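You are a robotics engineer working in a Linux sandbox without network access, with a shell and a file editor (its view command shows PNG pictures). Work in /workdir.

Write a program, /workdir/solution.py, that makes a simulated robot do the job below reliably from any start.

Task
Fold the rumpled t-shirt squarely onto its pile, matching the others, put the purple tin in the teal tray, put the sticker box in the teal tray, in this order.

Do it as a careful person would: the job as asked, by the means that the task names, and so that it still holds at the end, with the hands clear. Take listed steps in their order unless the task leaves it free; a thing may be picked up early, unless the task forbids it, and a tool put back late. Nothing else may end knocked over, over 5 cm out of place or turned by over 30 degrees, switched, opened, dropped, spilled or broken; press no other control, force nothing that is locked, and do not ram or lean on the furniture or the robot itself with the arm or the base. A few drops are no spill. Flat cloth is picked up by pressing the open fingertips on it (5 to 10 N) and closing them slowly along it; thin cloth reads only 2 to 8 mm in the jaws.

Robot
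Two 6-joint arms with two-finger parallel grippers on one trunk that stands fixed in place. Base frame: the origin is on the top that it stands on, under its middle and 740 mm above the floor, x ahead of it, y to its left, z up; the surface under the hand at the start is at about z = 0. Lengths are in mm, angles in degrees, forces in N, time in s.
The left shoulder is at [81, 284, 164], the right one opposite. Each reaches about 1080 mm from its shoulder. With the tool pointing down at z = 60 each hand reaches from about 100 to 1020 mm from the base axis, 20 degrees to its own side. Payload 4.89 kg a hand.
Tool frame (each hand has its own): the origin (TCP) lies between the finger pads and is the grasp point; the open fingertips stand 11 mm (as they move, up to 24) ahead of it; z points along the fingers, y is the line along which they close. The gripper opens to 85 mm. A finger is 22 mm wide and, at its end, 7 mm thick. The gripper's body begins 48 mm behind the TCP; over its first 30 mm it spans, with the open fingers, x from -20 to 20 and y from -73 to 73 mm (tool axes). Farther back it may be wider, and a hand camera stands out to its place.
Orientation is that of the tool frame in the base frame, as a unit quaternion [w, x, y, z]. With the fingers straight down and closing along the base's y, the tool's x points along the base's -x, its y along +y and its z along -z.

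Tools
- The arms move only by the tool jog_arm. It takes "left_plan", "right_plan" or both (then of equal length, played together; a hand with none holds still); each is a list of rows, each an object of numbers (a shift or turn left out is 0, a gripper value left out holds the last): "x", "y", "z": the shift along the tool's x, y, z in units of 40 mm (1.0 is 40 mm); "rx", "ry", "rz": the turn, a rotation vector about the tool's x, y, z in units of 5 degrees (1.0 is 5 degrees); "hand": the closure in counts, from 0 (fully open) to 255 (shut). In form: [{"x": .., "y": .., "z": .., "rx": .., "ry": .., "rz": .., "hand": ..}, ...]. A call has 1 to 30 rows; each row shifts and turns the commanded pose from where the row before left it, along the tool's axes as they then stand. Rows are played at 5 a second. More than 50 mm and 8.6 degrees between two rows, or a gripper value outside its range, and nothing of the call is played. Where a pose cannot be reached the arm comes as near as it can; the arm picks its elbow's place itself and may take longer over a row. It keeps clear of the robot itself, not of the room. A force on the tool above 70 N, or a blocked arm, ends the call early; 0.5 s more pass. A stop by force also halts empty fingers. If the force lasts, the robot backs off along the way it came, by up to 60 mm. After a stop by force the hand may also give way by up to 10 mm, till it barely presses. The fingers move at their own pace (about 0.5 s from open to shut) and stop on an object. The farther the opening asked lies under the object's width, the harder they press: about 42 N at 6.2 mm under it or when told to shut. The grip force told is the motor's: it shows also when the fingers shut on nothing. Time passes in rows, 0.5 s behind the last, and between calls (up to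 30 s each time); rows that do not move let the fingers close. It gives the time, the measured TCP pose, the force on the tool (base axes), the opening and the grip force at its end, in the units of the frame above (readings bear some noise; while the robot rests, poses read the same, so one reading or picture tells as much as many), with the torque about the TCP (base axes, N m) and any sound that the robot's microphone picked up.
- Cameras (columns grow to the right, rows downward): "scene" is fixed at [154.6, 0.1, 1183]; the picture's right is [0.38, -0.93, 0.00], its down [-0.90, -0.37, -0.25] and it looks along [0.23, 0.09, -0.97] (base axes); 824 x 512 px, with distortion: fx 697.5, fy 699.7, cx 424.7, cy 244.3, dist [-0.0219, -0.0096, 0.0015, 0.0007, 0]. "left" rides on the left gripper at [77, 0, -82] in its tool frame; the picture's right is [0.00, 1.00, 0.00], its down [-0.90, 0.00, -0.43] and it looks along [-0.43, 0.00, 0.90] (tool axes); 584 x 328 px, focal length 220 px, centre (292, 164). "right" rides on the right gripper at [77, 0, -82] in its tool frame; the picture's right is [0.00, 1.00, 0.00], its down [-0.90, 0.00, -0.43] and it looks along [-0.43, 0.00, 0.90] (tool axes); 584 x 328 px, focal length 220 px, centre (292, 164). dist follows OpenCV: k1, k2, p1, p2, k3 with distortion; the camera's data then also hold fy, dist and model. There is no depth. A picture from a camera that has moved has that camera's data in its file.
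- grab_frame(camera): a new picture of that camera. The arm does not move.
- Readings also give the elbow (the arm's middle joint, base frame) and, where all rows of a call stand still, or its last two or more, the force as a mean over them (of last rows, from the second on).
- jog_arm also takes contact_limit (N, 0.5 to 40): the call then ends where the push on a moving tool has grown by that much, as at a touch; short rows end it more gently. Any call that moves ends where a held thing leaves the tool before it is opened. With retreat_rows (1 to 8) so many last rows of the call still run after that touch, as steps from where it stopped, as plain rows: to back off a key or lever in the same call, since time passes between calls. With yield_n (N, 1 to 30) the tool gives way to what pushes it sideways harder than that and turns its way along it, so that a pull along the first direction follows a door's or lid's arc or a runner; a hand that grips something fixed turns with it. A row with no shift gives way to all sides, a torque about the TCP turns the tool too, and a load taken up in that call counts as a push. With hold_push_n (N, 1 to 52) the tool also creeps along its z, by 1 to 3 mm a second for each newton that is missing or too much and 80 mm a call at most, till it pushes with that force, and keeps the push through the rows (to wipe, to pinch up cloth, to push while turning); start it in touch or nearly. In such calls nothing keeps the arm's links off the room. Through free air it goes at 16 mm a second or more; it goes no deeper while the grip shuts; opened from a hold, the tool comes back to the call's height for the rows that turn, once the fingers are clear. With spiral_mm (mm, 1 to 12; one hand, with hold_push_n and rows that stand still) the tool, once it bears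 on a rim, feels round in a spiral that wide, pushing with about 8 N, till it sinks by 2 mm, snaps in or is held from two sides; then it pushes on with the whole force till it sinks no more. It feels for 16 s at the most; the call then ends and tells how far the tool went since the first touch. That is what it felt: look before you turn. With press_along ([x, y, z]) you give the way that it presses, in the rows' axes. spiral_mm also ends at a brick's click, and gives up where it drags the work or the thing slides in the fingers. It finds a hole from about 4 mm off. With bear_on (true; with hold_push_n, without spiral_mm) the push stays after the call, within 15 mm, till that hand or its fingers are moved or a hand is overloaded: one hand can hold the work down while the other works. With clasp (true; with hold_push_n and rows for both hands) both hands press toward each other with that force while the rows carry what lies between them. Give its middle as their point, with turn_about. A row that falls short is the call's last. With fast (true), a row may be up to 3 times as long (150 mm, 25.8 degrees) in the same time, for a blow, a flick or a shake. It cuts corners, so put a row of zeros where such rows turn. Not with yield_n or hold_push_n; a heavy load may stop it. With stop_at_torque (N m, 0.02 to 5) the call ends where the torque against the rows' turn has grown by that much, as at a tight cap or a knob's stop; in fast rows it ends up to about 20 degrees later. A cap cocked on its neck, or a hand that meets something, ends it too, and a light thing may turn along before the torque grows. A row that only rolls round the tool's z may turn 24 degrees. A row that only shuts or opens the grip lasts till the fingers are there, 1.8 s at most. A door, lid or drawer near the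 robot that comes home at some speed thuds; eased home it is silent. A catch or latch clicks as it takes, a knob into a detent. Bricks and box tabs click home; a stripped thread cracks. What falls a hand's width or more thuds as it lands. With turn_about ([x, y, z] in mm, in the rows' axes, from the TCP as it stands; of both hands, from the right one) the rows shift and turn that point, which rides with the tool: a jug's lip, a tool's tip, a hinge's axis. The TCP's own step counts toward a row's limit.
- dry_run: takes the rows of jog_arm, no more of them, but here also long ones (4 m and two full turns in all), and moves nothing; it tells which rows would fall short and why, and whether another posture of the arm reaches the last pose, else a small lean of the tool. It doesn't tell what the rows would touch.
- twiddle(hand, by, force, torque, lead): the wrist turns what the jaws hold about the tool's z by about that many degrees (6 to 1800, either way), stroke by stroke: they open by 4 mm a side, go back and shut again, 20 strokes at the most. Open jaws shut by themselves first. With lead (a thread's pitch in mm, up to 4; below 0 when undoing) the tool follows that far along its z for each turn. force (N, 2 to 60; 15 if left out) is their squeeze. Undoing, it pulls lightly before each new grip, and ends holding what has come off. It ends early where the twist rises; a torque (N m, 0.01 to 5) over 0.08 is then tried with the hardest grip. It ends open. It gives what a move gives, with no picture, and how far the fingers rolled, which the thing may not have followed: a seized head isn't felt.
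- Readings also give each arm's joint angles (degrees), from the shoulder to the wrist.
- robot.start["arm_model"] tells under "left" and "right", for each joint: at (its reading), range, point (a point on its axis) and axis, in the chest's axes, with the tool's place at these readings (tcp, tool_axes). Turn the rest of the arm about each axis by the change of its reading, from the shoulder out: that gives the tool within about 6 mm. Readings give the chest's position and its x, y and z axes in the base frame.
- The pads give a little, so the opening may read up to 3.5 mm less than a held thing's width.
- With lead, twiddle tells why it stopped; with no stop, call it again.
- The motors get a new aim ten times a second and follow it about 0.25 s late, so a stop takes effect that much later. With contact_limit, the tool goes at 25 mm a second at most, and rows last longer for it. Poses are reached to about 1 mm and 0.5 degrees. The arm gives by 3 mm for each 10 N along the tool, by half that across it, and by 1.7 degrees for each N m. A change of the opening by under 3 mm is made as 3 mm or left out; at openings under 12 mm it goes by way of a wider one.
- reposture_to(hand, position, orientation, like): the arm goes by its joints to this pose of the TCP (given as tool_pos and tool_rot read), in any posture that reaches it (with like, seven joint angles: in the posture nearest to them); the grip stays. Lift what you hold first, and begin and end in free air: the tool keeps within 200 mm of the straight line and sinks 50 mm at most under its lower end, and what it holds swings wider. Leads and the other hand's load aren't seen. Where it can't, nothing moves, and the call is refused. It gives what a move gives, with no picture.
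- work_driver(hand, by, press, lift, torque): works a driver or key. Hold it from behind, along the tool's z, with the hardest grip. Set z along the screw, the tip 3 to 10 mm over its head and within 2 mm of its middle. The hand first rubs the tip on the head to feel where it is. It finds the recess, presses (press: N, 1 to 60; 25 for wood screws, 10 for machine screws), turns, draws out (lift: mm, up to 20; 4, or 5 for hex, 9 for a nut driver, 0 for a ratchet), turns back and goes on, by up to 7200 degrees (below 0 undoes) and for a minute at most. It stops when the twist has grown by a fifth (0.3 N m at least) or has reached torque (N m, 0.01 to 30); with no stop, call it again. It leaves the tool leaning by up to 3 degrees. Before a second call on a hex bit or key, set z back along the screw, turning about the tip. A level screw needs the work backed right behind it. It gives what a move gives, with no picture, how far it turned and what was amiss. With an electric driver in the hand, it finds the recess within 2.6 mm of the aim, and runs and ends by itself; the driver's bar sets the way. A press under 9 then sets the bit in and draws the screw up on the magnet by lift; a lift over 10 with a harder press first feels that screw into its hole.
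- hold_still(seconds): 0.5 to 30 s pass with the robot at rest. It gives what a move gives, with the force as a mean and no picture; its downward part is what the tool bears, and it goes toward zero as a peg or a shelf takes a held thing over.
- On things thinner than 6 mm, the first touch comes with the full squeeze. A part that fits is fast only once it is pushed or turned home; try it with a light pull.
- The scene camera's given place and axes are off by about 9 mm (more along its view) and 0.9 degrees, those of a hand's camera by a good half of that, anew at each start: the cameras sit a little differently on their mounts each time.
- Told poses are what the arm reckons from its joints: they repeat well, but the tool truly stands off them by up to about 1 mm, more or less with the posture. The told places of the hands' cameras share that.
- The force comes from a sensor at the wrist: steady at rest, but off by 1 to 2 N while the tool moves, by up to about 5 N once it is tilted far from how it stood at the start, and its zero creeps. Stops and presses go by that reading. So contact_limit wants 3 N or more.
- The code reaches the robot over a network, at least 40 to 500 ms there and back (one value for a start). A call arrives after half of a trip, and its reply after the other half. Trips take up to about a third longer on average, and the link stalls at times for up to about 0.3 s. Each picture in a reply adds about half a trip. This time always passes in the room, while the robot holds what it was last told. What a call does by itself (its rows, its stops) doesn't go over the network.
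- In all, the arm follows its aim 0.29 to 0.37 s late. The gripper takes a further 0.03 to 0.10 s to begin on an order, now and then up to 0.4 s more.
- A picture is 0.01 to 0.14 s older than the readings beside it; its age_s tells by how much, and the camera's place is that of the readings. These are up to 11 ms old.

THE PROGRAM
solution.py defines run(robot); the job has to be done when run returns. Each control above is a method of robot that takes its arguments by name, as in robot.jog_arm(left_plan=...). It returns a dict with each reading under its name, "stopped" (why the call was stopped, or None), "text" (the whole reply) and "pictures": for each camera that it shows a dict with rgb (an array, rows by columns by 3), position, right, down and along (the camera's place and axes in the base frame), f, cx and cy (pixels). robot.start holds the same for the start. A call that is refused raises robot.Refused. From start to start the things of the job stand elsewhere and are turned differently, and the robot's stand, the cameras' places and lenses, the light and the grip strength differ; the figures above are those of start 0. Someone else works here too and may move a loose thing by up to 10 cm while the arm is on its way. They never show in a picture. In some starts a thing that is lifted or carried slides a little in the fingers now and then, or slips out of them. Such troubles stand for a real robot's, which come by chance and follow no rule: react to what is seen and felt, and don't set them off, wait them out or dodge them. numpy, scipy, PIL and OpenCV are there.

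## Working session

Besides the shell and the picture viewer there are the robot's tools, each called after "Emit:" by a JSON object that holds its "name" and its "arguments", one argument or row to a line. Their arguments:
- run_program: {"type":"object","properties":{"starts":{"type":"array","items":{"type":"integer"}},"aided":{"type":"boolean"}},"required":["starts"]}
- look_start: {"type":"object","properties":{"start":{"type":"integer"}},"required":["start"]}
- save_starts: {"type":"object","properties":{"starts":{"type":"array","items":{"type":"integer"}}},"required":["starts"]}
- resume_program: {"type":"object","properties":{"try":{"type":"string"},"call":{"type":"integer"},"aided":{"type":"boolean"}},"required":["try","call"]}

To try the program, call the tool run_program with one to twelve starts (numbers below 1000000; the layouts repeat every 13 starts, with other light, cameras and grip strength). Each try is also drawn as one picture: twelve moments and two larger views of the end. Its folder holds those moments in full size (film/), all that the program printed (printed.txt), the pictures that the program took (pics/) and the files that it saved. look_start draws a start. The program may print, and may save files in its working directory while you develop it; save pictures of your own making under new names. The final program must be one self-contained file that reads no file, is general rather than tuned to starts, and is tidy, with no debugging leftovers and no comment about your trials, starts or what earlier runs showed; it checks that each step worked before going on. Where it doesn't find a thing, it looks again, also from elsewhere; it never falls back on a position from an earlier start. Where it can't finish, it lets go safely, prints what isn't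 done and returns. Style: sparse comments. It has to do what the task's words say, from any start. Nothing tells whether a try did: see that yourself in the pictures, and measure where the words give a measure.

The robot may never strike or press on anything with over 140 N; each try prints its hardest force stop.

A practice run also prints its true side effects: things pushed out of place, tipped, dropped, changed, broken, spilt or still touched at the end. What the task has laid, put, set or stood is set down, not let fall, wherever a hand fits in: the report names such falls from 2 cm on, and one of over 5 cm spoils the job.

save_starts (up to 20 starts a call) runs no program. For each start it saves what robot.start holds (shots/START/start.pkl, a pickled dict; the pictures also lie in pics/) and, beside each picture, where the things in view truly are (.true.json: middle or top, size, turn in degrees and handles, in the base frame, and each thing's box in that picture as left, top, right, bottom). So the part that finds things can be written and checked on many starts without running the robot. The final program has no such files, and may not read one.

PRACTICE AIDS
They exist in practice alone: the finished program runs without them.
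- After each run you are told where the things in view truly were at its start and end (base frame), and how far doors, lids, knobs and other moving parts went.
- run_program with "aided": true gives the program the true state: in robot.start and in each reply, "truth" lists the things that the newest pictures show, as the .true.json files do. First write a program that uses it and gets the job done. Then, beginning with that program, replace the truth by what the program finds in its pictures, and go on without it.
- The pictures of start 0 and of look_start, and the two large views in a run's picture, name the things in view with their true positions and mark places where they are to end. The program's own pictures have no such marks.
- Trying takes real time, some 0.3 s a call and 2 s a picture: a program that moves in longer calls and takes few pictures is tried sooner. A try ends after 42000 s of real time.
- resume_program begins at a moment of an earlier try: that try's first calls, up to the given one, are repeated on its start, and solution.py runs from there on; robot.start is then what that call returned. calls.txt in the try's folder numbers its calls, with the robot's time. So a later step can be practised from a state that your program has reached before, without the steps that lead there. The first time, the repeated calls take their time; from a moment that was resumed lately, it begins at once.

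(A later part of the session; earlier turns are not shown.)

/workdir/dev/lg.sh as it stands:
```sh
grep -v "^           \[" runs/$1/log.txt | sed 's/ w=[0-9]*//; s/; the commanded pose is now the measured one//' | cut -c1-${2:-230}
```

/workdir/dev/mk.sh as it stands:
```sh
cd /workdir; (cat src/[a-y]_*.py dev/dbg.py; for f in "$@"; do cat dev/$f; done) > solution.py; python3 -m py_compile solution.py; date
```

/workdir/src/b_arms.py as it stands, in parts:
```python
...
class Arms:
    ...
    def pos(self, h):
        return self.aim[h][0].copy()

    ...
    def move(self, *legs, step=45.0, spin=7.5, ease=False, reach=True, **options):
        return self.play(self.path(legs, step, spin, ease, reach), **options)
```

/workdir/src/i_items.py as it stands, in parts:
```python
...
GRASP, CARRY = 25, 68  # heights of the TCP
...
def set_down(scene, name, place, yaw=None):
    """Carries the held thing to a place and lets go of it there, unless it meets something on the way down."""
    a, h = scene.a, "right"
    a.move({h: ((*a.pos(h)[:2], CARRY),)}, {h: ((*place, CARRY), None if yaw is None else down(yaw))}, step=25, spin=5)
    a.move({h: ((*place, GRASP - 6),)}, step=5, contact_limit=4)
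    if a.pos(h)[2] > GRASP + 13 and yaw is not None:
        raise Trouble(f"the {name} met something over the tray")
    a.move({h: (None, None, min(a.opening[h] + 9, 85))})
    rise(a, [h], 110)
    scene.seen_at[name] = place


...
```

```bash
cd /workdir; grep -h "TROUBLE\|VETO\|STOP" runs/021_start*/log.txt | cut -c1-220 | head -40; rm -rf /tmp/src_022; cp -r src /tmp/src_022; sh dev/mk.sh
```

```text
    #47 t=63.6 w=93759 n=10 {'contact_limit': 4} | r [480, -220, 29] e=[0, -1, 10] F=[-0.3, 0.3, 1.1] g=49.5/17.0 STOP stopped in row 10 (right hand): the force on the tool changed by as much as was asked; the commanded 
    #84 t=98.1 w=93804 n=10 {'contact_limit': 4} | r [480, -302, 30] e=[0, -1, 10] F=[0.1, -0.3, 1.3] g=45.2/21.8 STOP stopped in row 10 (right hand): the force on the tool changed by as much as was asked; the commanded 
    #47 t=77.1 w=93728 n=10 {'contact_limit': 4} | r [481, -257, 27] e=[0, 0, 8] F=[-0.6, -0.2, 1.2] g=50.1/18.3 STOP stopped in row 10 (right hand): the force on the tool changed by as much as was asked; the commanded p
    #83 t=119.9 w=93782 n=10 {'contact_limit': 4} | r [559, -131, 26] e=[-1, 0, 6] F=[-0.3, -0.6, 0.4] g=69.5/10.7 STOP stopped in row 10 (right hand): the force on the tool changed by as much as was asked; the commanded
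    #111 t=156.5 w=93824 n=10 {'contact_limit': 4} | r [482, -339, 29] e=[1, -1, 10] F=[-0.3, -0.7, 0.7] g=44.5/16.4 STOP stopped in row 10 (right hand): the force on the tool changed by as much as was asked; the command
    #47 t=67.1 w=93764 n=10 {'contact_limit': 4} | r [481, -214, 28] e=[0, 0, 9] F=[0.1, 0.6, -0.1] g=50.0/16.4 STOP stopped in row 10 (right hand): the force on the tool changed by as much as was asked; the commanded po
    #84 t=104.3 w=93810 n=10 {'contact_limit': 4} | r [482, -296, 28] e=[0, 0, 9] F=[-0.4, 0.2, -0.5] g=44.8/12.5 STOP stopped in row 10 (right hand): the force on the tool changed by as much as was asked; the commanded 
    #47 t=81.2 w=93776 n=10 {'contact_limit': 4} | r [484, -235, 28] e=[1, 0, 9] F=[0.4, -0.4, 1.3] g=49.5/18.6 STOP stopped in row 10 (right hand): the force on the tool changed by as much as was asked; the commanded po
    #84 t=128.8 w=93829 n=10 {'contact_limit': 4} | r [482, -316, 29] e=[0, 1, 10] F=[0.6, -0.4, 1.4] g=44.6/13.5 STOP stopped in row 10 (right hand): the force on the tool changed by as much as was asked; the commanded 
    #47 t=68.0 w=93802 n=10 {'contact_limit': 4} | r [481, -266, 28] e=[0, 0, 9] F=[0.8, 0.4, 1.4] g=49.7/18.7 STOP stopped in row 10 (right hand): the force on the tool changed by as much as was asked; the commanded pos
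    #84 t=104.3 w=93864 n=10 {'contact_limit': 4} | r [481, -347, 28] e=[1, 1, 9] F=[0.1, 0.3, 0.2] g=44.4/12.3 STOP stopped in row 10 (right hand): the force on the tool changed by as much as was asked; the commanded po
    #47 t=61.1 w=93768 n=10 {'contact_limit': 4} | r [475, -257, 29] e=[1, 1, 10] F=[-0.8, -0.9, 1.2] g=49.7/18.2 STOP stopped in row 10 (right hand): the force on the tool changed by as much as was asked; the commanded 
    #84 t=92.4 w=93809 n=10 {'contact_limit': 4} | r [475, -340, 28] e=[0, 0, 9] F=[-0.1, -1.1, 1.6] g=44.8/18.9 STOP stopped in row 10 (right hand): the force on the tool changed by as much as was asked; the commanded p
    #48 t=63.1 w=93764 n=10 {'contact_limit': 4} | r [479, -464, 29] e=[0, 0, 10] F=[0.7, 0.4, 1.6] g=49.9/20.9 STOP stopped in row 10 (right hand): the force on the tool changed by as much as was asked; the commanded po
    #86 t=96.2 w=93806 n=10 {'contact_limit': 4} | r [480, -547, 29] e=[0, 0, 10] F=[0.9, 0.0, 1.1] g=44.9/12.4 STOP stopped in row 10 (right hand): the force on the tool changed by as much as was asked; the commanded po
    #47 t=69.0 w=93722 n=10 {'contact_limit': 4} | r [476, -474, 28] e=[0, 0, 9] F=[0.4, 0.2, 1.1] g=49.6/17.9 STOP stopped in row 10 (right hand): the force on the tool changed by as much as was asked; the commanded pos
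    #84 t=106.7 w=93773 n=10 {'contact_limit': 4} | r [482, -556, 28] e=[0, 0, 10] F=[0.5, 0.0, 1.3] g=44.3/23.2 STOP stopped in row 10 (right hand): the force on the tool changed by as much as was asked; the commanded p
    #47 t=63.8 w=93716 n=10 {'contact_limit': 4} | r [478, -214, 29] e=[-1, 0, 10] F=[0.3, 0.0, 0.9] g=50.0/20.3 STOP stopped in row 10 (right hand): the force on the tool changed by as much as was asked; the commanded p
    #85 t=98.7 w=93763 n=10 {'contact_limit': 4} | r [560, -81, 35] e=[0, 0, 16] F=[0.3, -0.4, -0.2] g=69.2/23.3 STOP stopped in row 9 (right hand): the force on the tool changed by as much as was asked; the commanded po
    #114 t=128.3 w=93802 n=10 {'contact_limit': 4} | r [477, -296, 31] e=[-1, 1, 12] F=[-0.2, -0.3, 0.6] g=44.4/13.4 STOP stopped in row 10 (right hand): the force on the tool changed by as much as was asked; the command
    #47 t=63.5 w=93718 n=10 {'contact_limit': 4} | r [479, -125, 29] e=[0, -1, 10] F=[0.2, 0.3, 1.0] g=49.8/20.6 STOP stopped in row 10 (right hand): the force on the tool changed by as much as was asked; the commanded p
    #84 t=97.2 w=93763 n=10 {'contact_limit': 4} | r [477, -207, 30] e=[-1, 0, 11] F=[0.0, 0.5, 1.4] g=44.5/17.8 STOP stopped in row 10 (right hand): the force on the tool changed by as much as was asked; the commanded p
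    #47 t=68.6 w=93722 n=10 {'contact_limit': 4} | r [477, -262, 30] e=[0, 0, 10] F=[0.1, 0.1, 1.1] g=49.9/18.8 STOP stopped in row 10 (right hand): the force on the tool changed by as much as was asked; the commanded po
    #84 t=105.9 w=93771 n=10 {'contact_limit': 4} | r [475, -344, 28] e=[1, 0, 10] F=[0.3, -0.5, 0.0] g=44.7/12.4 STOP stopped in row 10 (right hand): the force on the tool changed by as much as was asked; the commanded 
    #48 t=70.2 w=93726 n=10 {'contact_limit': 4} | r [454, -276, 28] e=[0, -1, 9] F=[-0.1, 0.0, 0.1] g=49.9/19.6 STOP stopped in row 10 (right hand): the force on the tool changed by as much as was asked; the commanded p
    #84 t=105.5 w=93773 n=10 {'contact_limit': 4} | r [453, -357, 28] e=[0, 0, 9] F=[0.3, 0.1, -0.2] g=44.8/11.4 STOP stopped in row 10 (right hand): the force on the tool changed by as much as was asked; the commanded p
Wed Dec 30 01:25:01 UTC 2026
```

```bash
cd /workdir; python3 - <<'EOF'
p='src/i_items.py'; s=open(p).read()
s=s.replace('''    a.move({h: ((*place, GRASP - 6),)}, step=5, contact_limit=4)
    if a.pos(h)[2] > GRASP + 13 and yaw is not None:''','''    for limit in (4, 6):
        if a.pos(h)[2] > GRASP + 8:
            a.move({h: ((*place, GRASP - 6),)}, step=5, contact_limit=limit)
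    if a.pos(h)[2] > GRASP + 13 and yaw is not None:''')
open(p,'w').write(s)
EOF
sh dev/mk.sh
```

```text
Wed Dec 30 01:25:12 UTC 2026
```

Emit:
{"name": "run_program", "arguments": {
  "starts": [117,118,119,120,121,122,123,124,125,126,127,128],
  "aided": true
}}

```text
start 117: the program ran to its end; ended at 936 s after 472 calls; force stops 0; side effects: none; picture: runs/022_start117/film.png
truly, at the start (base frame, mm): orange t-shirt middle [518.0, 59.0, 32.0], its own corners (two of the hem, then the upper outer ends) [[439.0, 55.0, 1.0], [511.0, 64.0, 1.0], [567.0, -39.0, 1.0], [463.0, 136.0, 1.0]], the middle of its top edge [602.0, 37.0, 5.0], 20% lying open; purple tin middle [596.0, -245.0, 9.0], turned 76.0 degrees; tee tray top [482.0, -266.0, 4.0], turned 88.0 degrees; sticker box middle [592.0, -350.0, 10.0], turned 119.0 degrees; shirt basket middle [378.0, 538.0, 45.0], turned 180.0 degrees; teal tray middle [482.0, -266.0, 11.0], turned 88.0 degrees
truly, at the end (base frame, mm): orange t-shirt middle [275.0, -288.0, 67.0], its own corners (two of the hem, then the upper outer ends) [[215.0, -374.0, 59.0], [196.0, -249.0, 55.0], [218.0, -291.0, 57.0], [259.0, -331.0, 65.0]], the middle of its top edge [146.0, -295.0, 55.0], 31% lying open; purple tin middle [482.0, -222.0, 13.0], turned 76.0 degrees; tee tray top [482.0, -266.0, 4.0], turned 88.0 degrees; sticker box middle [484.0, -303.0, 14.0], turned 90.0 degrees; teal tray middle [482.0, -266.0, 11.0], turned 88.0 degrees; folded orange t-shirt middle [260.0, -294.0, 43.0], turned 96.0 degrees; folded orange t-shirt middle [257.0, -289.0, 22.0], turned 93.0 degrees; shirt board middle [260.0, -289.0, 6.0], turned 95.0 degrees

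start 118: the program ran to its end; ended at 945 s after 471 calls; force stops 0; side effects: none; picture: runs/022_start118/film.png
truly, at the start (base frame, mm): orange t-shirt middle [512.0, 41.0, 32.0], its own corners (two of the hem, then the upper outer ends) [[591.0, 45.0, 1.0], [519.0, 36.0, 1.0], [463.0, 139.0, 1.0], [567.0, -36.0, 1.0]], the middle of its top edge [428.0, 63.0, 5.0], 20% lying open; purple tin middle [583.0, -261.0, 9.0], turned 79.0 degrees; tee tray top [482.0, -303.0, 4.0], turned 90.0 degrees; sticker box middle [574.0, -354.0, 10.0], turned 89.0 degrees; teal tray middle [482.0, -303.0, 11.0], turned 90.0 degrees; folded orange t-shirt middle [264.0, -269.0, 43.0], turned 81.0 degrees; folded orange t-shirt middle [267.0, -256.0, 22.0], turned 78.0 degrees; shirt board middle [266.0, -264.0, 6.0], turned 79.0 degrees
truly, at the end (base frame, mm): orange t-shirt middle [416.0, 5.0, 6.0], its own corners (two of the hem, then the upper outer ends) [[602.0, 185.0, 5.0], [284.0, 215.0, 3.0], [248.0, -40.0, 16.0], [627.0, -75.0, 6.0]], the middle of its top edge [391.0, 8.0, 7.0], 69% lying open; purple tin middle [583.0, -261.0, 9.0], turned 79.0 degrees; tee tray top [482.0, -303.0, 4.0], turned 90.0 degrees; sticker box middle [574.0, -354.0, 10.0], turned 89.0 degrees; folded orange t-shirt middle [264.0, -269.0, 43.0], turned 81.0 degrees; folded orange t-shirt middle [267.0, -256.0, 22.0], turned 78.0 degrees; shirt board middle [266.0, -264.0, 6.0], turned 79.0 degrees; teal tray middle [482.0, -303.0, 11.0], turned 90.0 degrees
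Not done: fold the t-shirt onto its pile; put the purple tin in the teal tray; put the sticker box in the teal tray (the shirt would not lie flat).

start 119: the program ran to its end; ended at 475 s after 311 calls; force stops 0; side effects: none; picture: runs/022_start119/film.png
truly, at the start (base frame, mm): orange t-shirt middle [518.0, 109.0, 32.0], its own corners (two of the hem, then the upper outer ends) [[439.0, 105.0, 1.0], [511.0, 114.0, 1.0], [567.0, 11.0, 1.0], [463.0, 186.0, 1.0]], the middle of its top edge [602.0, 87.0, 5.0], 20% lying open; purple tin middle [590.0, -181.0, 9.0], turned 72.0 degrees; tee tray top [480.0, -260.0, 4.0], turned 90.0 degrees; sticker box middle [581.0, -296.0, 10.0], turned 102.0 degrees; teal tray middle [480.0, -260.0, 11.0], turned 90.0 degrees; folded orange t-shirt middle [270.0, -281.0, 43.0], turned 96.0 degrees; folded orange t-shirt middle [268.0, -276.0, 22.0], turned 93.0 degrees; shirt basket middle [356.0, 553.0, 45.0], turned -169.0 degrees; shirt board middle [271.0, -276.0, 6.0], turned 95.0 degrees
truly, at the end (base frame, mm): orange t-shirt middle [282.0, -278.0, 67.0], its own corners (two of the hem, then the upper outer ends) [[218.0, -335.0, 57.0], [213.0, -236.0, 62.0], [222.0, -319.0, 77.0], [225.0, -335.0, 61.0]], the middle of its top edge [153.0, -278.0, 53.0], 30% lying open; purple tin middle [481.0, -216.0, 13.0], turned 72.0 degrees; tee tray top [481.0, -260.0, 4.0], turned 90.0 degrees; sticker box middle [481.0, -297.0, 14.0], turned 89.0 degrees; teal tray middle [481.0, -260.0, 11.0], turned 90.0 degrees; folded orange t-shirt middle [270.0, -281.0, 43.0], turned 96.0 degrees; folded orange t-shirt middle [268.0, -276.0, 22.0], turned 93.0 degrees; shirt board middle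 [271.0, -276.0, 6.0], turned 95.0 degrees

start 120: the program ran to its end; ended at 578 s after 349 calls; force stops 0; side effects: none; picture: runs/022_start120/film.png
truly, at the start (base frame, mm): orange t-shirt middle [512.0, 41.0, 32.0], its own corners (two of the hem, then the upper outer ends) [[591.0, 45.0, 1.0], [519.0, 36.0, 1.0], [463.0, 139.0, 1.0], [567.0, -36.0, 1.0]], the middle of its top edge [428.0, 63.0, 5.0], 20% lying open; purple tin middle [598.0, -255.0, 9.0], turned 102.0 degrees; tee tray top [483.0, -280.0, 4.0], turned 89.0 degrees; sticker box middle [587.0, -357.0, 10.0], turned 95.0 degrees; teal tray middle [483.0, -280.0, 11.0], turned 89.0 degrees; shirt basket middle [329.0, 488.0, 45.0], turned -179.0 degrees
truly, at the end (base frame, mm): orange t-shirt middle [276.0, -219.0, 68.0], its own corners (two of the hem, then the upper outer ends) [[209.0, -274.0, 55.0], [237.0, -159.0, 57.0], [225.0, -140.0, 62.0], [220.0, -197.0, 63.0]], the middle of its top edge [147.0, -211.0, 52.0], 31% lying open; purple tin middle [482.0, -235.0, 13.0], turned 101.0 degrees; tee tray top [483.0, -280.0, 4.0], turned 89.0 degrees; sticker box middle [484.0, -316.0, 14.0], turned 90.0 degrees; teal tray middle [483.0, -280.0, 11.0], turned 89.0 degrees; folded orange t-shirt middle [264.0, -226.0, 43.0], turned 86.0 degrees; folded orange t-shirt middle [266.0, -214.0, 22.0], turned 84.0 degrees; shirt board middle [266.0, -221.0, 6.0], turned 85.0 degrees

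start 121: the program ran to its end; ended at 500 s after 357 calls; force stops 0; side effects: none; picture: runs/022_start121/film.png
truly, at the start (base frame, mm): orange t-shirt middle [518.0, 59.0, 32.0], its own corners (two of the hem, then the upper outer ends) [[439.0, 55.0, 1.0], [511.0, 64.0, 1.0], [567.0, -39.0, 1.0], [463.0, 136.0, 1.0]], the middle of its top edge [602.0, 37.0, 5.0], 20% lying open; purple tin middle [606.0, -232.0, 9.0], turned 83.0 degrees; tee tray top [480.0, -310.0, 4.0], turned 90.0 degrees; sticker box middle [573.0, -350.0, 10.0], turned 90.0 degrees; teal tray middle [480.0, -310.0, 11.0], turned 90.0 degrees; folded orange t-shirt middle [267.0, -251.0, 43.0], turned 96.0 degrees; folded orange t-shirt middle [265.0, -246.0, 22.0], turned 93.0 degrees; shirt board middle [268.0, -245.0, 6.0], turned 95.0 degrees; shirt basket middle [386.0, 534.0, 45.0], turned -179.0 degrees
truly, at the end (base frame, mm): orange t-shirt middle [282.0, -248.0, 69.0], its own corners (two of the hem, then the upper outer ends) [[204.0, -314.0, 57.0], [223.0, -219.0, 58.0], [236.0, -179.0, 55.0], [236.0, -264.0, 60.0]], the middle of its top edge [157.0, -271.0, 56.0], 30% lying open; purple tin middle [477.0, -265.0, 13.0], turned 119.0 degrees; tee tray top [481.0, -310.0, 4.0], turned 90.0 degrees; sticker box middle [481.0, -348.0, 14.0], turned 90.0 degrees; teal tray middle [481.0, -310.0, 11.0], turned 90.0 degrees; folded orange t-shirt middle [268.0, -251.0, 43.0], turned 96.0 degrees; folded orange t-shirt middle [265.0, -246.0, 22.0], turned 93.0 degrees; shirt board middle [268.0, -245.0, 6.0], turned 95.0 degrees

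start 122: the program ran to its end; ended at 392 s after 267 calls; force stops 0; side effects: none; picture: runs/022_start122/film.png
truly, at the start (base frame, mm): orange t-shirt middle [518.0, 59.0, 32.0], its own corners (two of the hem, then the upper outer ends) [[439.0, 55.0, 1.0], [511.0, 64.0, 1.0], [567.0, -39.0, 1.0], [463.0, 136.0, 1.0]], the middle of its top edge [602.0, 37.0, 5.0], 20% lying open; purple tin middle [610.0, -241.0, 9.0], turned 86.0 degrees; tee tray top [474.0, -305.0, 4.0], turned 90.0 degrees; sticker box middle [587.0, -339.0, 10.0], turned 89.0 degrees; teal tray middle [474.0, -305.0, 11.0], turned 90.0 degrees; shirt basket middle [327.0, 500.0, 45.0], turned -168.0 degrees; folded orange t-shirt middle [260.0, -241.0, 43.0], turned 86.0 degrees; folded orange t-shirt middle [262.0, -229.0, 22.0], turned 83.0 degrees; shirt board middle [261.0, -236.0, 6.0], turned 85.0 degrees
truly, at the end (base frame, mm): orange t-shirt middle [278.0, -241.0, 69.0], its own corners (two of the hem, then the upper outer ends) [[195.0, -278.0, 55.0], [262.0, -197.0, 79.0], [204.0, -262.0, 79.0], [222.0, -215.0, 62.0]], the middle of its top edge [154.0, -240.0, 55.0], 29% lying open; purple tin middle [474.0, -262.0, 13.0], turned 86.0 degrees; tee tray top [474.0, -305.0, 4.0], turned 91.0 degrees; sticker box middle [473.0, -342.0, 14.0], turned 89.0 degrees; teal tray middle [474.0, -305.0, 11.0], turned 91.0 degrees; folded orange t-shirt middle [260.0, -241.0, 43.0], turned 86.0 degrees; folded orange t-shirt middle [262.0, -229.0, 22.0], turned 83.0 degrees; shirt board middle [261.0, -236.0, 6.0], turned 85.0 degrees

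start 123: the program ran to its end; ended at 920 s after 450 calls; force stops 0; side effects: none; picture: runs/022_start123/film.png
truly, at the start (base frame, mm): orange t-shirt middle [518.0, -141.0, 32.0], its own corners (two of the hem, then the upper outer ends) [[439.0, -145.0, 1.0], [511.0, -136.0, 1.0], [567.0, -239.0, 1.0], [463.0, -64.0, 1.0]], the middle of its top edge [602.0, -163.0, 5.0], 20% lying open; purple tin middle [580.0, -444.0, 9.0], turned 102.0 degrees; tee tray top [480.0, -510.0, 4.0], turned 90.0 degrees; sticker box middle [604.0, -543.0, 10.0], turned 78.0 degrees; teal tray middle [480.0, -510.0, 11.0], turned 90.0 degrees; folded orange t-shirt middle [282.0, -557.0, 43.0], turned 92.0 degrees; folded orange t-shirt middle [282.0, -550.0, 22.0], turned 90.0 degrees; shirt basket middle [333.0, 297.0, 45.0], turned 169.0 degrees; shirt board middle [283.0, -552.0, 6.0], turned 91.0 degrees
truly, at the end (base frame, mm): orange t-shirt middle [418.0, -190.0, 7.0], its own corners (two of the hem, then the upper outer ends) [[569.0, 7.0, 2.0], [261.0, 7.0, 11.0], [250.0, -262.0, 1.0], [571.0, -279.0, 1.0]], the middle of its top edge [423.0, -366.0, 8.0], 81% lying open; purple tin middle [580.0, -444.0, 9.0], turned 102.0 degrees; tee tray top [480.0, -510.0, 4.0], turned 90.0 degrees; sticker box middle [604.0, -543.0, 10.0], turned 78.0 degrees; shirt basket middle [333.0, 297.0, 45.0], turned 169.0 degrees
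Not done: fold the t-shirt onto its pile; put the purple tin in the teal tray; put the sticker box in the teal tray (the shirt would not lie flat).

start 124: the program ran to its end; ended at 1102 s after 637 calls; force stops 0; side effects: none; picture: runs/022_start124/film.png
truly, at the start (base frame, mm): orange t-shirt middle [512.0, -159.0, 32.0], its own corners (two of the hem, then the upper outer ends) [[591.0, -154.0, 1.0], [519.0, -163.0, 1.0], [463.0, -61.0, 1.0], [567.0, -236.0, 1.0]], the middle of its top edge [428.0, -137.0, 5.0], 20% lying open; purple tin middle [607.0, -438.0, 9.0], turned 81.0 degrees; tee tray top [476.0, -519.0, 4.0], turned 93.0 degrees; sticker box middle [576.0, -555.0, 10.0], turned 90.0 degrees; teal tray middle [476.0, -519.0, 11.0], turned 93.0 degrees; folded orange t-shirt middle [258.0, -566.0, 43.0], turned 84.0 degrees; folded orange t-shirt middle [260.0, -553.0, 22.0], turned 81.0 degrees; shirt board middle [260.0, -562.0, 6.0], turned 83.0 degrees
truly, at the end (base frame, mm): orange t-shirt middle [271.0, -567.0, 67.0], its own corners (two of the hem, then the upper outer ends) [[200.0, -657.0, 50.0], [229.0, -499.0, 59.0], [215.0, -480.0, 62.0], [210.0, -568.0, 55.0]], the middle of its top edge [135.0, -565.0, 48.0], 34% lying open; purple tin middle [474.0, -476.0, 13.0], turned 81.0 degrees; tee tray top [476.0, -519.0, 4.0], turned 93.0 degrees; sticker box middle [476.0, -557.0, 14.0], turned 91.0 degrees; teal tray middle [476.0, -519.0, 11.0], turned 93.0 degrees; folded orange t-shirt middle [259.0, -566.0, 43.0], turned 84.0 degrees; folded orange t-shirt middle [260.0, -553.0, 22.0], turned 81.0 degrees; shirt board middle [260.0, -562.0, 6.0], turned 83.0 degrees; shirt basket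 middle [379.0, 293.0, 45.0], turned 178.0 degrees
Not done: the t-shirt lies on its pile, but not squarely.

start 125: the program ran to its end; ended at 589 s after 361 calls; force stops 0; side effects: none; picture: runs/022_start125/film.png
truly, at the start (base frame, mm): orange t-shirt middle [512.0, 91.0, 32.0], its own corners (two of the hem, then the upper outer ends) [[591.0, 95.0, 1.0], [519.0, 86.0, 1.0], [463.0, 189.0, 1.0], [567.0, 14.0, 1.0]], the middle of its top edge [428.0, 113.0, 5.0], 20% lying open; purple tin middle [576.0, -217.0, 9.0], turned 86.0 degrees; tee tray top [480.0, -260.0, 4.0], turned 90.0 degrees; sticker box middle [574.0, -305.0, 10.0], turned 83.0 degrees; teal tray middle [480.0, -260.0, 11.0], turned 90.0 degrees; folded orange t-shirt middle [275.0, -311.0, 43.0], turned 96.0 degrees; folded orange t-shirt middle [273.0, -307.0, 22.0], turned 94.0 degrees; shirt board middle [276.0, -306.0, 6.0], turned 95.0 degrees
truly, at the end (base frame, mm): orange t-shirt middle [291.0, -304.0, 69.0], its own corners (two of the hem, then the upper outer ends) [[234.0, -376.0, 60.0], [233.0, -280.0, 58.0], [247.0, -256.0, 67.0], [256.0, -356.0, 62.0]], the middle of its top edge [167.0, -310.0, 55.0], 29% lying open; purple tin middle [480.0, -215.0, 13.0], turned 146.0 degrees; tee tray top [480.0, -260.0, 4.0], turned 90.0 degrees; sticker box middle [481.0, -296.0, 14.0], turned 84.0 degrees; teal tray middle [480.0, -260.0, 11.0], turned 90.0 degrees; folded orange t-shirt middle [275.0, -311.0, 43.0], turned 96.0 degrees; folded orange t-shirt middle [273.0, -307.0, 22.0], turned 94.0 degrees; shirt board middle [276.0, -306.0, 6.0], turned 95.0 degrees

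start 126: the program ran to its end; ended at 924 s after 451 calls; force stops 0; side effects: none; picture: runs/022_start126/film.png
truly, at the start (base frame, mm): orange t-shirt middle [518.0, 109.0, 32.0], its own corners (two of the hem, then the upper outer ends) [[439.0, 105.0, 1.0], [511.0, 114.0, 1.0], [567.0, 11.0, 1.0], [463.0, 186.0, 1.0]], the middle of its top edge [602.0, 87.0, 5.0], 20% lying open; purple tin middle [602.0, -181.0, 9.0], turned 94.0 degrees; tee tray top [478.0, -168.0, 4.0], turned 88.0 degrees; sticker box middle [597.0, -303.0, 10.0], turned 96.0 degrees; teal tray middle [478.0, -168.0, 11.0], turned 88.0 degrees; shirt basket middle [377.0, 538.0, 45.0], turned 177.0 degrees; folded orange t-shirt middle [247.0, -180.0, 43.0], turned 73.0 degrees
truly, at the end (base frame, mm): orange t-shirt middle [413.0, 82.0, 9.0], its own corners (two of the hem, then the upper outer ends) [[599.0, 5.0, 9.0], [505.0, 203.0, 9.0], [245.0, 213.0, 7.0], [418.0, 170.0, 22.0]], the middle of its top edge [217.0, 20.0, 23.0], 54% lying open; purple tin middle [602.0, -181.0, 9.0], turned 94.0 degrees; tee tray top [478.0, -168.0, 4.0], turned 88.0 degrees; sticker box middle [597.0, -303.0, 10.0], turned 96.0 degrees; folded orange t-shirt middle [247.0, -180.0, 43.0], turned 73.0 degrees; folded orange t-shirt middle [252.0, -174.0, 22.0], turned 70.0 degrees; shirt board middle [250.0, -176.0, 6.0], turned 71.0 degrees; teal tray middle [478.0, -168.0, 11.0], turned 88.0 degrees
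Not done: fold the t-shirt onto its pile; put the purple tin in the teal tray; put the sticker box in the teal tray (the shirt would not lie flat).

start 127: the program ran to its end; ended at 777 s after 473 calls; force stops 0; side effects: none; picture: runs/022_start127/film.png
truly, at the start (base frame, mm): orange t-shirt middle [518.0, 59.0, 32.0], its own corners (two of the hem, then the upper outer ends) [[439.0, 55.0, 1.0], [511.0, 64.0, 1.0], [567.0, -39.0, 1.0], [463.0, 136.0, 1.0]], the middle of its top edge [602.0, 37.0, 5.0], 20% lying open; purple tin middle [585.0, -228.0, 9.0], turned 91.0 degrees; tee tray top [473.0, -309.0, 4.0], turned 88.0 degrees; sticker box middle [597.0, -340.0, 10.0], turned 106.0 degrees; teal tray middle [473.0, -309.0, 11.0], turned 88.0 degrees; shirt basket middle [349.0, 489.0, 45.0], turned -164.0 degrees; folded orange t-shirt middle [266.0, -281.0, 43.0], turned 92.0 degrees; folded orange t-shirt middle [266.0, -273.0, 22.0], turned 90.0 degrees; shirt board middle [267.0, -276.0, 6.0], turned 91.0 degrees
truly, at the end (base frame, mm): orange t-shirt middle [288.0, -276.0, 70.0], its own corners (two of the hem, then the upper outer ends) [[228.0, -340.0, 63.0], [249.0, -251.0, 60.0], [262.0, -288.0, 81.0], [247.0, -295.0, 59.0]], the middle of its top edge [149.0, -279.0, 56.0], 32% lying open; purple tin middle [473.0, -265.0, 13.0], turned 91.0 degrees; tee tray top [473.0, -309.0, 4.0], turned 88.0 degrees; sticker box middle [474.0, -346.0, 14.0], turned 90.0 degrees; teal tray middle [473.0, -309.0, 11.0], turned 88.0 degrees; folded orange t-shirt middle [266.0, -281.0, 43.0], turned 92.0 degrees; folded orange t-shirt middle [266.0, -273.0, 22.0], turned 90.0 degrees; shirt board middle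 [267.0, -276.0, 6.0], turned 91.0 degrees

start 128: the program ran to its end; ended at 809 s after 440 calls; force stops 0; side effects: none; picture: runs/022_start128/film.png
truly, at the start (base frame, mm): orange t-shirt middle [512.0, 91.0, 32.0], its own corners (two of the hem, then the upper outer ends) [[591.0, 95.0, 1.0], [519.0, 86.0, 1.0], [463.0, 189.0, 1.0], [567.0, 14.0, 1.0]], the middle of its top edge [428.0, 113.0, 5.0], 20% lying open; purple tin middle [575.0, -197.0, 9.0], turned 99.0 degrees; tee tray top [477.0, -271.0, 4.0], turned 93.0 degrees; sticker box middle [603.0, -309.0, 10.0], turned 101.0 degrees; teal tray middle [477.0, -271.0, 11.0], turned 93.0 degrees; folded orange t-shirt middle [259.0, -259.0, 43.0], turned 86.0 degrees; folded orange t-shirt middle [260.0, -247.0, 22.0], turned 84.0 degrees; shirt board middle [260.0, -254.0, 6.0], turned 85.0 degrees
truly, at the end (base frame, mm): orange t-shirt middle [274.0, -257.0, 68.0], its own corners (two of the hem, then the upper outer ends) [[204.0, -319.0, 58.0], [211.0, -202.0, 56.0], [227.0, -280.0, 78.0], [213.0, -256.0, 65.0]], the middle of its top edge [148.0, -235.0, 55.0], 32% lying open; purple tin middle [475.0, -228.0, 13.0], turned 129.0 degrees; tee tray top [477.0, -271.0, 4.0], turned 93.0 degrees; sticker box middle [481.0, -309.0, 14.0], turned 97.0 degrees; teal tray middle [477.0, -271.0, 11.0], turned 93.0 degrees; folded orange t-shirt middle [259.0, -259.0, 43.0], turned 86.0 degrees; folded orange t-shirt middle [261.0, -247.0, 22.0], turned 84.0 degrees; shirt board middle [260.0, -254.0, 6.0], turned 85.0 degrees
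```

```bash
cd /workdir; for s in 117 118 119 120 121 122 123 124 125 126 127 128; do echo "== $s"; grep -h "STAGE\|TROUBLE\|spread\|VETO\|PILE\|STRIP" runs/022_start$s/log.txt | sed 's/np\.//g' | cut -c1-170; done
```

```text
== 117
STAGE 0 heap area 28272.0 hem None up None L None
STAGE 1 drawn area 31644.0 hem None up None L None
STAGE 2 hung area 48740.0 hem None up None L None
STAGE 3 laid area 103460.0 hem [[231, 175], [539, 175]] up True L 337
STAGE 4 hemmed area 143928.0 hem [[221, -115], [202, 193]] up False L 433
spread [212, 39] 5.1 L 433 W 309 neck 13 full 1.0 sleeves 227 creased 0.0 slack 0.0
STRIP 6.4 181
PILE over [[far, left], [near, right]] [[4.0, 17.0], [7.0, 13.0]] bulge [7, 7] aside 2 logo 4708 [-5.33275211  2.3933746 ] top 28.0
STAGE 0 piled area False hem False up False L False
STAGE 1 drawn area 35104.0 hem None up None L None
STAGE 2 hung area 55032.0 hem None up None L None
STAGE 3 laid area 94608.0 hem None up None L None
STAGE 4 laid area 133448.0 hem [[638, 149], [599, -140]] up False L 422
STAGE 5 hemmed area 141760.0 hem [[578, -88], [272, -97]] up True L 432
STAGE 6 hemmed area 139812.0 hem [[222, -123], [206, 183]] up False L 437
spread [214, 30] 2.9 L 437 W 307 neck 0 full 1.0 sleeves 211 creased 0.0 slack 0.0
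STRIP 6.6 182
PILE over [[far, left], [near, right]] [[5.0, 15.0], [12.0, 9.0]] bulge [5, 8] aside 13 logo 4736 [-9.92655002 12.85691997] top 32.0
== 118
STAGE 0 heap area 29016.0 hem None up None L None
STAGE 1 drawn area 33156.0 hem None up None L None
STAGE 2 hung area 51608.0 hem None up None L None
STAGE 3 laid area 112564.0 hem [[253, 208], [564, 212]] up False L 333
STAGE 4 hemmed area 139200.0 hem [[236, -127], [228, 198]] up False L 435
spread [232, 36] 1.2 L 435 W 326 neck -2 full 1.0 sleeves 182 creased 0.008 slack 0.0
TROUBLE no cloth in the fingers
STAGE 0 heap area 103712.0 hem None up None L None
STAGE 1 drawn area 60840.0 hem None up None L None
STAGE 2 hung area 52288.0 hem None up None L None
STAGE 3 laid area 116644.0 hem None up None L None
STAGE 4 laid area 112120.0 hem [[265, 218], [575, 214]] up True L 319
STAGE 5 hemmed area 134992.0 hem [[235, -120], [231, 192]] up False L 428
spread [233, 36] 2.3 L 428 W 311 neck 12 full 0.998 sleeves 196 creased 0.18 slack 0.0
STAGE 6 hemmed area 142148.0 hem [[222, -122], [225, 191]] up False L 440
spread [223, 34] 0.6 L 440 W 314 neck 8 full 1.0 sleeves 194 creased 0.041 slack 0.5
STRIP 4.3 190
PILE over [[far, left], [near, right]] [[2.0, 11.0], [17.0, 33.0]] bulge [3, 19] aside 7 logo 4944 [-9.80275061  7.11914205] top 32.0
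STAGE 0 piled area False hem False up False L False
TROUBLE no cloth in the fingers
STAGE 1 piled area False hem False up False L False
TROUBLE the cloth could not be pinched
STAGE 2 heap area 39864.0 hem False up False L False
STAGE 3 drawn area 44876.0 hem None up None L None
STAGE 4 hung area 50568.0 hem None up None L None
STAGE 5 laid area 104928.0 hem None up None L None
STAGE 6 laid area 108844.0 hem [[284, 231], [595, 202]] up False L 332
STAGE 7 hemmed area 119772.0 hem None up None L None
== 119
STAGE 0 heap area 29168.0 hem None up None L None
STAGE 1 drawn area 32064.0 hem None up None L None
STAGE 2 hung area 44232.0 hem None up None L None
STAGE 3 laid area 117240.0 hem None up None L None
STAGE 4 laid area 98912.0 hem None up None L None
STAGE 5 laid area 112168.0 hem [[256, 224], [561, 226]] up True L 337
STAGE 6 hemmed area 145484.0 hem [[214, -92], [220, 214]] up False L 438
spread [217, 61] -1.4 L 438 W 307 neck -2 full 1.0 sleeves 235 creased 0.002 slack 0.0
STRIP -0.9 183
PILE over [[far, left], [near, right]] [[3.0, 14.0], [4.0, -1.0]] bulge [7, 2] aside 14 logo 4588 [-14.09325144  14.22044886] top 34.0
== 120
STAGE 0 heap area 28424.0 hem None up None L None
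STAGE 1 drawn area 38152.0 hem None up None L None
STAGE 2 hung area 55420.0 hem None up None L None
STAGE 3 laid area 106552.0 hem None up None L None
STAGE 4 laid area 119140.0 hem [[618, 191], [566, -69]] up False L 377
STAGE 5 hemmed area 95140.0 hem [[558, -57], [272, -48]] up False L 374
STAGE 6 hemmed area 134108.0 hem [[235, -94], [231, 201]] up True L 426
STAGE 7 hemmed area 114012.0 hem [[574, -62], [265, -60]] up True L 387
STAGE 8 hemmed area 133740.0 hem [[218, -90], [216, 216]] up False L 433
spread [217, 63] 2.7 L 433 W 307 neck 17 full 0.997 sleeves 185 creased 0.014 slack 0.0
STRIP 4.6 189
PILE over [[far, left], [near, right]] [[4.0, 10.0], [9.0, 9.0]] bulge [4, 5] aside -14 logo 4332 [-19.02767624 -14.23864686] top 30.0
== 121
STAGE 0 heap area 28184.0 hem None up None L None
STAGE 1 drawn area 35544.0 hem None up None L None
STAGE 2 hung area 44492.0 hem None up None L None
STAGE 3 laid area 54808.0 hem None up None L None
STAGE 4 laid area 55652.0 hem None up None L None
STAGE 5 laid area 102600.0 hem [[280, 232], [579, 241]] up False L 357
STAGE 6 hemmed area 131708.0 hem [[224, -106], [228, 195]] up False L 425
spread [226, 44] 4.8 L 425 W 301 neck 41 full 1.0 sleeves 178 creased 0.001 slack 0.0
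STAGE 7 hemmed area 133228.0 hem [[222, -102], [231, 206]] up False L 426
spread [226, 52] 2.8 L 426 W 308 neck 33 full 1.0 sleeves 174 creased 0.001 slack 0.5
STRIP 4.4 175
PILE over [[far, left], [near, right]] [[4.0, -0.0], [6.0, 5.0]] bulge [3, 5] aside -11 logo 4184 [-13.96710889 -10.83672083] top 34.0
TROUBLE the purple tin was missed
== 122
STAGE 0 heap area 29240.0 hem None up None L None
STAGE 1 drawn area 32068.0 hem None up None L None
STAGE 2 hung area 45444.0 hem None up None L None
STAGE 3 laid area 117392.0 hem [[272, 244], [578, 244]] up True L 330
STAGE 4 hemmed area 146524.0 hem [[220, -92], [213, 202]] up False L 438
spread [217, 55] 2.7 L 438 W 294 neck 10 full 1.0 sleeves 225 creased 0.014 slack 0.0
STRIP 5.8 189
PILE over [[far, left], [near, right]] [[9.0, 7.0], [3.0, 6.0]] bulge [5, 3] aside -1 logo 4628 [-4.80458943 -1.17229577] top 38.0
== 123
STAGE 0 heap area 28516.0 hem None up None L None
STAGE 1 drawn area 32324.0 hem None up None L None
STAGE 2 hung area 49376.0 hem None up None L None
TROUBLE a hand fell short
STAGE 3 heap area 54988.0 hem None up None L None
STAGE 4 drawn area 61660.0 hem None up None L None
STAGE 5 hung area 61372.0 hem None up None L None
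STAGE 6 laid area 88652.0 hem None up None L None
STAGE 7 laid area 99872.0 hem [[259, -264], [266, 48]] up False L 346
spread [263, -108] -14.8 L 346 W 312 neck -83 full 0.897 sleeves 166 creased 0.326 slack 0.0
STAGE 8 hemmed area 132268.0 hem [[229, 52], [528, 81]] up False L 425
STAGE 9 hemmed area 136088.0 hem [[230, -282], [227, 13]] up False L 440
spread [228, -135] -0.4 L 440 W 296 neck -8 full 1.0 sleeves 181 creased 0.095 slack 0.5
TROUBLE too near the other arm at [ 238. -125.  121.]
STAGE 0 heap area 46996.0 hem None up None L None
STAGE 1 drawn area 65340.0 hem None up None L None
STAGE 2 hung area 62664.0 hem None up None L None
STAGE 3 laid area 81716.0 hem None up None L None
STAGE 4 laid area 94956.0 hem [[651, 58], [589, -180]] up False L 438
STAGE 5 hemmed area 96052.0 hem None up None L None
STAGE 6 laid area 76808.0 hem None up None L None
STAGE 7 laid area 98752.0 hem [[601, 56], [577, -212]] up True L 395
STAGE 8 hemmed area 127160.0 hem [[242, -281], [218, -5]] up False L 426
spread [230, -143] 5.4 L 426 W 277 neck 4 full 0.988 sleeves 193 creased 0.325 slack 0.0
STAGE 9 laid area 100352.0 hem [[609, -218], [302, -243]] up False L 300
STAGE 10 hemmed area 136460.0 hem [[224, -282], [238, 27]] up True L 433
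== 124
STAGE 0 heap area 27800.0 hem None up None L None
STAGE 1 drawn area 33648.0 hem None up None L None
STAGE 2 hung area 55596.0 hem None up None L None
STAGE 3 laid area 111220.0 hem [[549, -243], [240, -230]] up True L 327
STAGE 4 hemmed area 104940.0 hem None up None L None
STAGE 5 laid area 109572.0 hem [[565, -242], [250, -231]] up False L 315
STAGE 6 hemmed area 141204.0 hem [[229, -269], [234, 42]] up True L 436
STAGE 7 hemmed area 140968.0 hem [[250, 35], [560, 47]] up True L 428
STAGE 8 hemmed area 141944.0 hem [[204, -253], [226, 49]] up False L 438
spread [215, -102] -3.1 L 438 W 303 neck 8 full 0.998 sleeves 212 creased 0.004 slack 0.0
STRIP 1.1 189
PILE over [[far, left], [near, right]] [[1.0, 27.0], [14.0, 14.0]] bulge [9, 10] aside 5 logo 4420 [-8.5211062   5.18088111] top 30.0
STAGE 0 piled area False hem False up False L False
STAGE 1 drawn area 30168.0 hem None up None L None
STAGE 2 hung area 47796.0 hem None up None L None
STAGE 3 laid area 97988.0 hem None up None L None
STAGE 4 laid area 124292.0 hem [[595, 78], [645, -220]] up False L 408
STAGE 5 hemmed area 120348.0 hem [[264, 29], [570, 23]] up True L 392
STAGE 6 hemmed area 133504.0 hem [[224, -261], [243, 46]] up False L 422
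spread [233, -107] -0.6 L 422 W 308 neck 23 full 1.0 sleeves 162 creased 0.021 slack 0.0
STAGE 7 hemmed area 135760.0 hem [[242, -272], [228, 28]] up False L 436
spread [235, -122] 5.1 L 436 W 301 neck 19 full 1.0 sleeves 173 creased 0.006 slack 0.5
STRIP 8.1 184
PILE over [[far, left], [near, right]] [[6.0, 10.0], [21.0, 23.0]] bulge [4, 9] aside -4 logo 4000 [-12.76031023  -3.78540603] top 34.0
TROUBLE the sticker box was missed
== 125
STAGE 0 heap area 28312.0 hem None up None L None
STAGE 1 drawn area 35608.0 hem None up None L None
STAGE 2 hung area 54284.0 hem None up None L None
STAGE 3 laid area 105140.0 hem None up None L None
STAGE 4 laid area 126100.0 hem [[639, 136], [607, -128]] up False L 409
STAGE 5 hemmed area 130856.0 hem [[563, -84], [282, -69]] up True L 418
STAGE 6 laid area 101168.0 hem [[229, 150], [538, 173]] up False L 306
STAGE 7 hemmed area 138148.0 hem [[231, -111], [234, 200]] up False L 432
spread [232, 45] 0.8 L 432 W 312 neck 11 full 1.0 sleeves 188 creased 0.0 slack 0.0
STRIP 1.5 173
PILE over [[far, left], [near, right]] [[3.0, 8.0], [4.0, 7.0]] bulge [6, 10] aside 7 logo 4828 [-17.18533346   7.16003817] top 40.0
== 126
STAGE 0 heap area 28116.0 hem None up None L None
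STAGE 1 drawn area 33728.0 hem None up None L None
STAGE 2 hung area 58804.0 hem None up None L None
STAGE 3 laid area 93092.0 hem None up None L None
STAGE 4 laid area 109428.0 hem [[600, -13], [247, 6]] up True L 339
STAGE 5 hemmed area 120996.0 hem [[223, -30], [239, 294]] up False L 456
spread [231, 132] -0.5 L 456 W 325 neck 18 full 0.87 sleeves 181 creased 0.06 slack 0.0
STAGE 6 hemmed area 129300.0 hem [[230, -33], [228, 301]] up False L 463
spread [229, 134] 1.0 L 463 W 334 neck 5 full 0.865 sleeves 191 creased 0.041 slack 0.5
STAGE 7 hemmed area 130916.0 hem None up None L None
STAGE 8 laid area 86960.0 hem None up None L None
TROUBLE a hand fell short
STAGE 9 laid area 86900.0 hem [[231, 320], [531, 274]] up False L 373
TROUBLE a hand fell short
STAGE 10 heap area 87108.0 hem False up False L False
STAGE 11 drawn area 56468.0 hem None up None L None
STAGE 12 hung area 46372.0 hem None up None L None
STAGE 13 laid area 90696.0 hem None up None L None
STAGE 14 laid area 108720.0 hem [[603, 272], [638, 21]] up False L 432
STAGE 15 hemmed area 94712.0 hem None up None L None
STAGE 16 laid area 85192.0 hem None up None L None
STAGE 17 laid area 102576.0 hem [[594, -1], [249, -18]] up False L 336
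STAGE 18 hemmed area 116164.0 hem [[226, -32], [235, 298]] up False L 456
spread [230, 133] -1.2 L 456 W 330 neck 3 full 0.848 sleeves 170 creased 0.139 slack 1.0
STAGE 19 hemmed area 117420.0 hem [[236, -32], [233, 297]] up False L 439
spread [234, 132] -0.9 L 439 W 330 neck -11 full 0.873 sleeves 168 creased 0.107 slack 1
STAGE 20 hemmed area 118776.0 hem [[220, -24], [234, 298]] up False L 447
spread [227, 137] -3.4 L 447 W 323 neck -7 full 0.867 sleeves 172 creased 0.117 slack 1
STAGE 21 hemmed area 117464.0 hem [[238, -32], [232, 295]] up False L 430
spread [235, 132] -2.2 L 430 W 327 neck -23 full 0.883 sleeves 177 creased 0.096 slack 1
== 127
STAGE 0 heap area 28148.0 hem None up None L None
STAGE 1 drawn area 33924.0 hem None up None L None
STAGE 2 hung area 45060.0 hem None up None L None
STAGE 3 laid area 116984.0 hem [[268, 186], [574, 192]] up True L 332
STAGE 4 hemmed area 147912.0 hem [[228, -148], [211, 160]] up False L 436
spread [220, 6] 4.3 L 436 W 309 neck 7 full 1.0 sleeves 241 creased 0.002 slack 0.0
TROUBLE no cloth in the fingers
STAGE 0 heap area 34048.0 hem None up None L None
STAGE 1 drawn area 46212.0 hem None up None L None
STAGE 2 hung area 46280.0 hem None up None L None
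STAGE 3 laid area 51092.0 hem None up None L None
STAGE 4 laid area 93736.0 hem None up None L None
STAGE 5 laid area 103992.0 hem [[254, 157], [570, 169]] up False L 300
STAGE 6 hemmed area 137460.0 hem [[231, -144], [240, 172]] up True L 432
STAGE 7 hemmed area 126688.0 hem [[576, -118], [263, -114]] up True L 404
STAGE 8 hemmed area 133492.0 hem [[235, -148], [238, 164]] up False L 409
spread [236, 8] 3.1 L 409 W 312 neck 26 full 1.0 sleeves 217 creased 0.014 slack 0.0
STRIP 6.8 190
PILE over [[far, left], [near, right]] [[11.0, 10.0], [15.0, 2.0]] bulge [3, 1] aside -2 logo 3916 [-9.64085144 -1.96475822] top 46.0
== 128
STAGE 0 heap area 26672.0 hem None up None L None
STAGE 1 drawn area 34376.0 hem None up None L None
STAGE 2 hung area 48176.0 hem None up None L None
STAGE 3 laid area 107552.0 hem [[264, 208], [576, 210]] up False L 317
STAGE 4 hemmed area 136948.0 hem [[227, -106], [226, 202]] up True L 434
STAGE 5 hemmed area 133532.0 hem [[576, -70], [262, -78]] up True L 423
STAGE 6 hemmed area 128404.0 hem [[237, -108], [240, 201]] up False L 406
spread [238, 47] 2.7 L 406 W 308 neck 22 full 1.0 sleeves 202 creased 0.18 slack 0.0
STAGE 7 hemmed area 131208.0 hem [[226, -112], [237, 204]] up False L 412
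spread [232, 46] 3.8 L 412 W 317 neck 42 full 1.0 sleeves 190 creased 0.2 slack 0.5
STAGE 8 laid area 100252.0 hem [[202, 171], [514, 199]] up False L 300
STAGE 9 hemmed area 141164.0 hem [[233, -109], [239, 202]] up True L 427
STAGE 10 hemmed area 137392.0 hem [[578, -80], [262, -76]] up True L 423
STAGE 11 hemmed area 134860.0 hem [[231, -109], [234, 199]] up False L 410
spread [233, 45] 0.8 L 410 W 309 neck 10 full 0.997 sleeves 209 creased 0.093 slack 1.0
STRIP 2.2 182
PILE over [[far, left], [near, right]] [[6.0, 16.0], [13.0, 13.0]] bulge [4, 8] aside 10 logo 5096 [-7.06053711  9.73703238] top 36.0
TROUBLE the sticker box was missed
```

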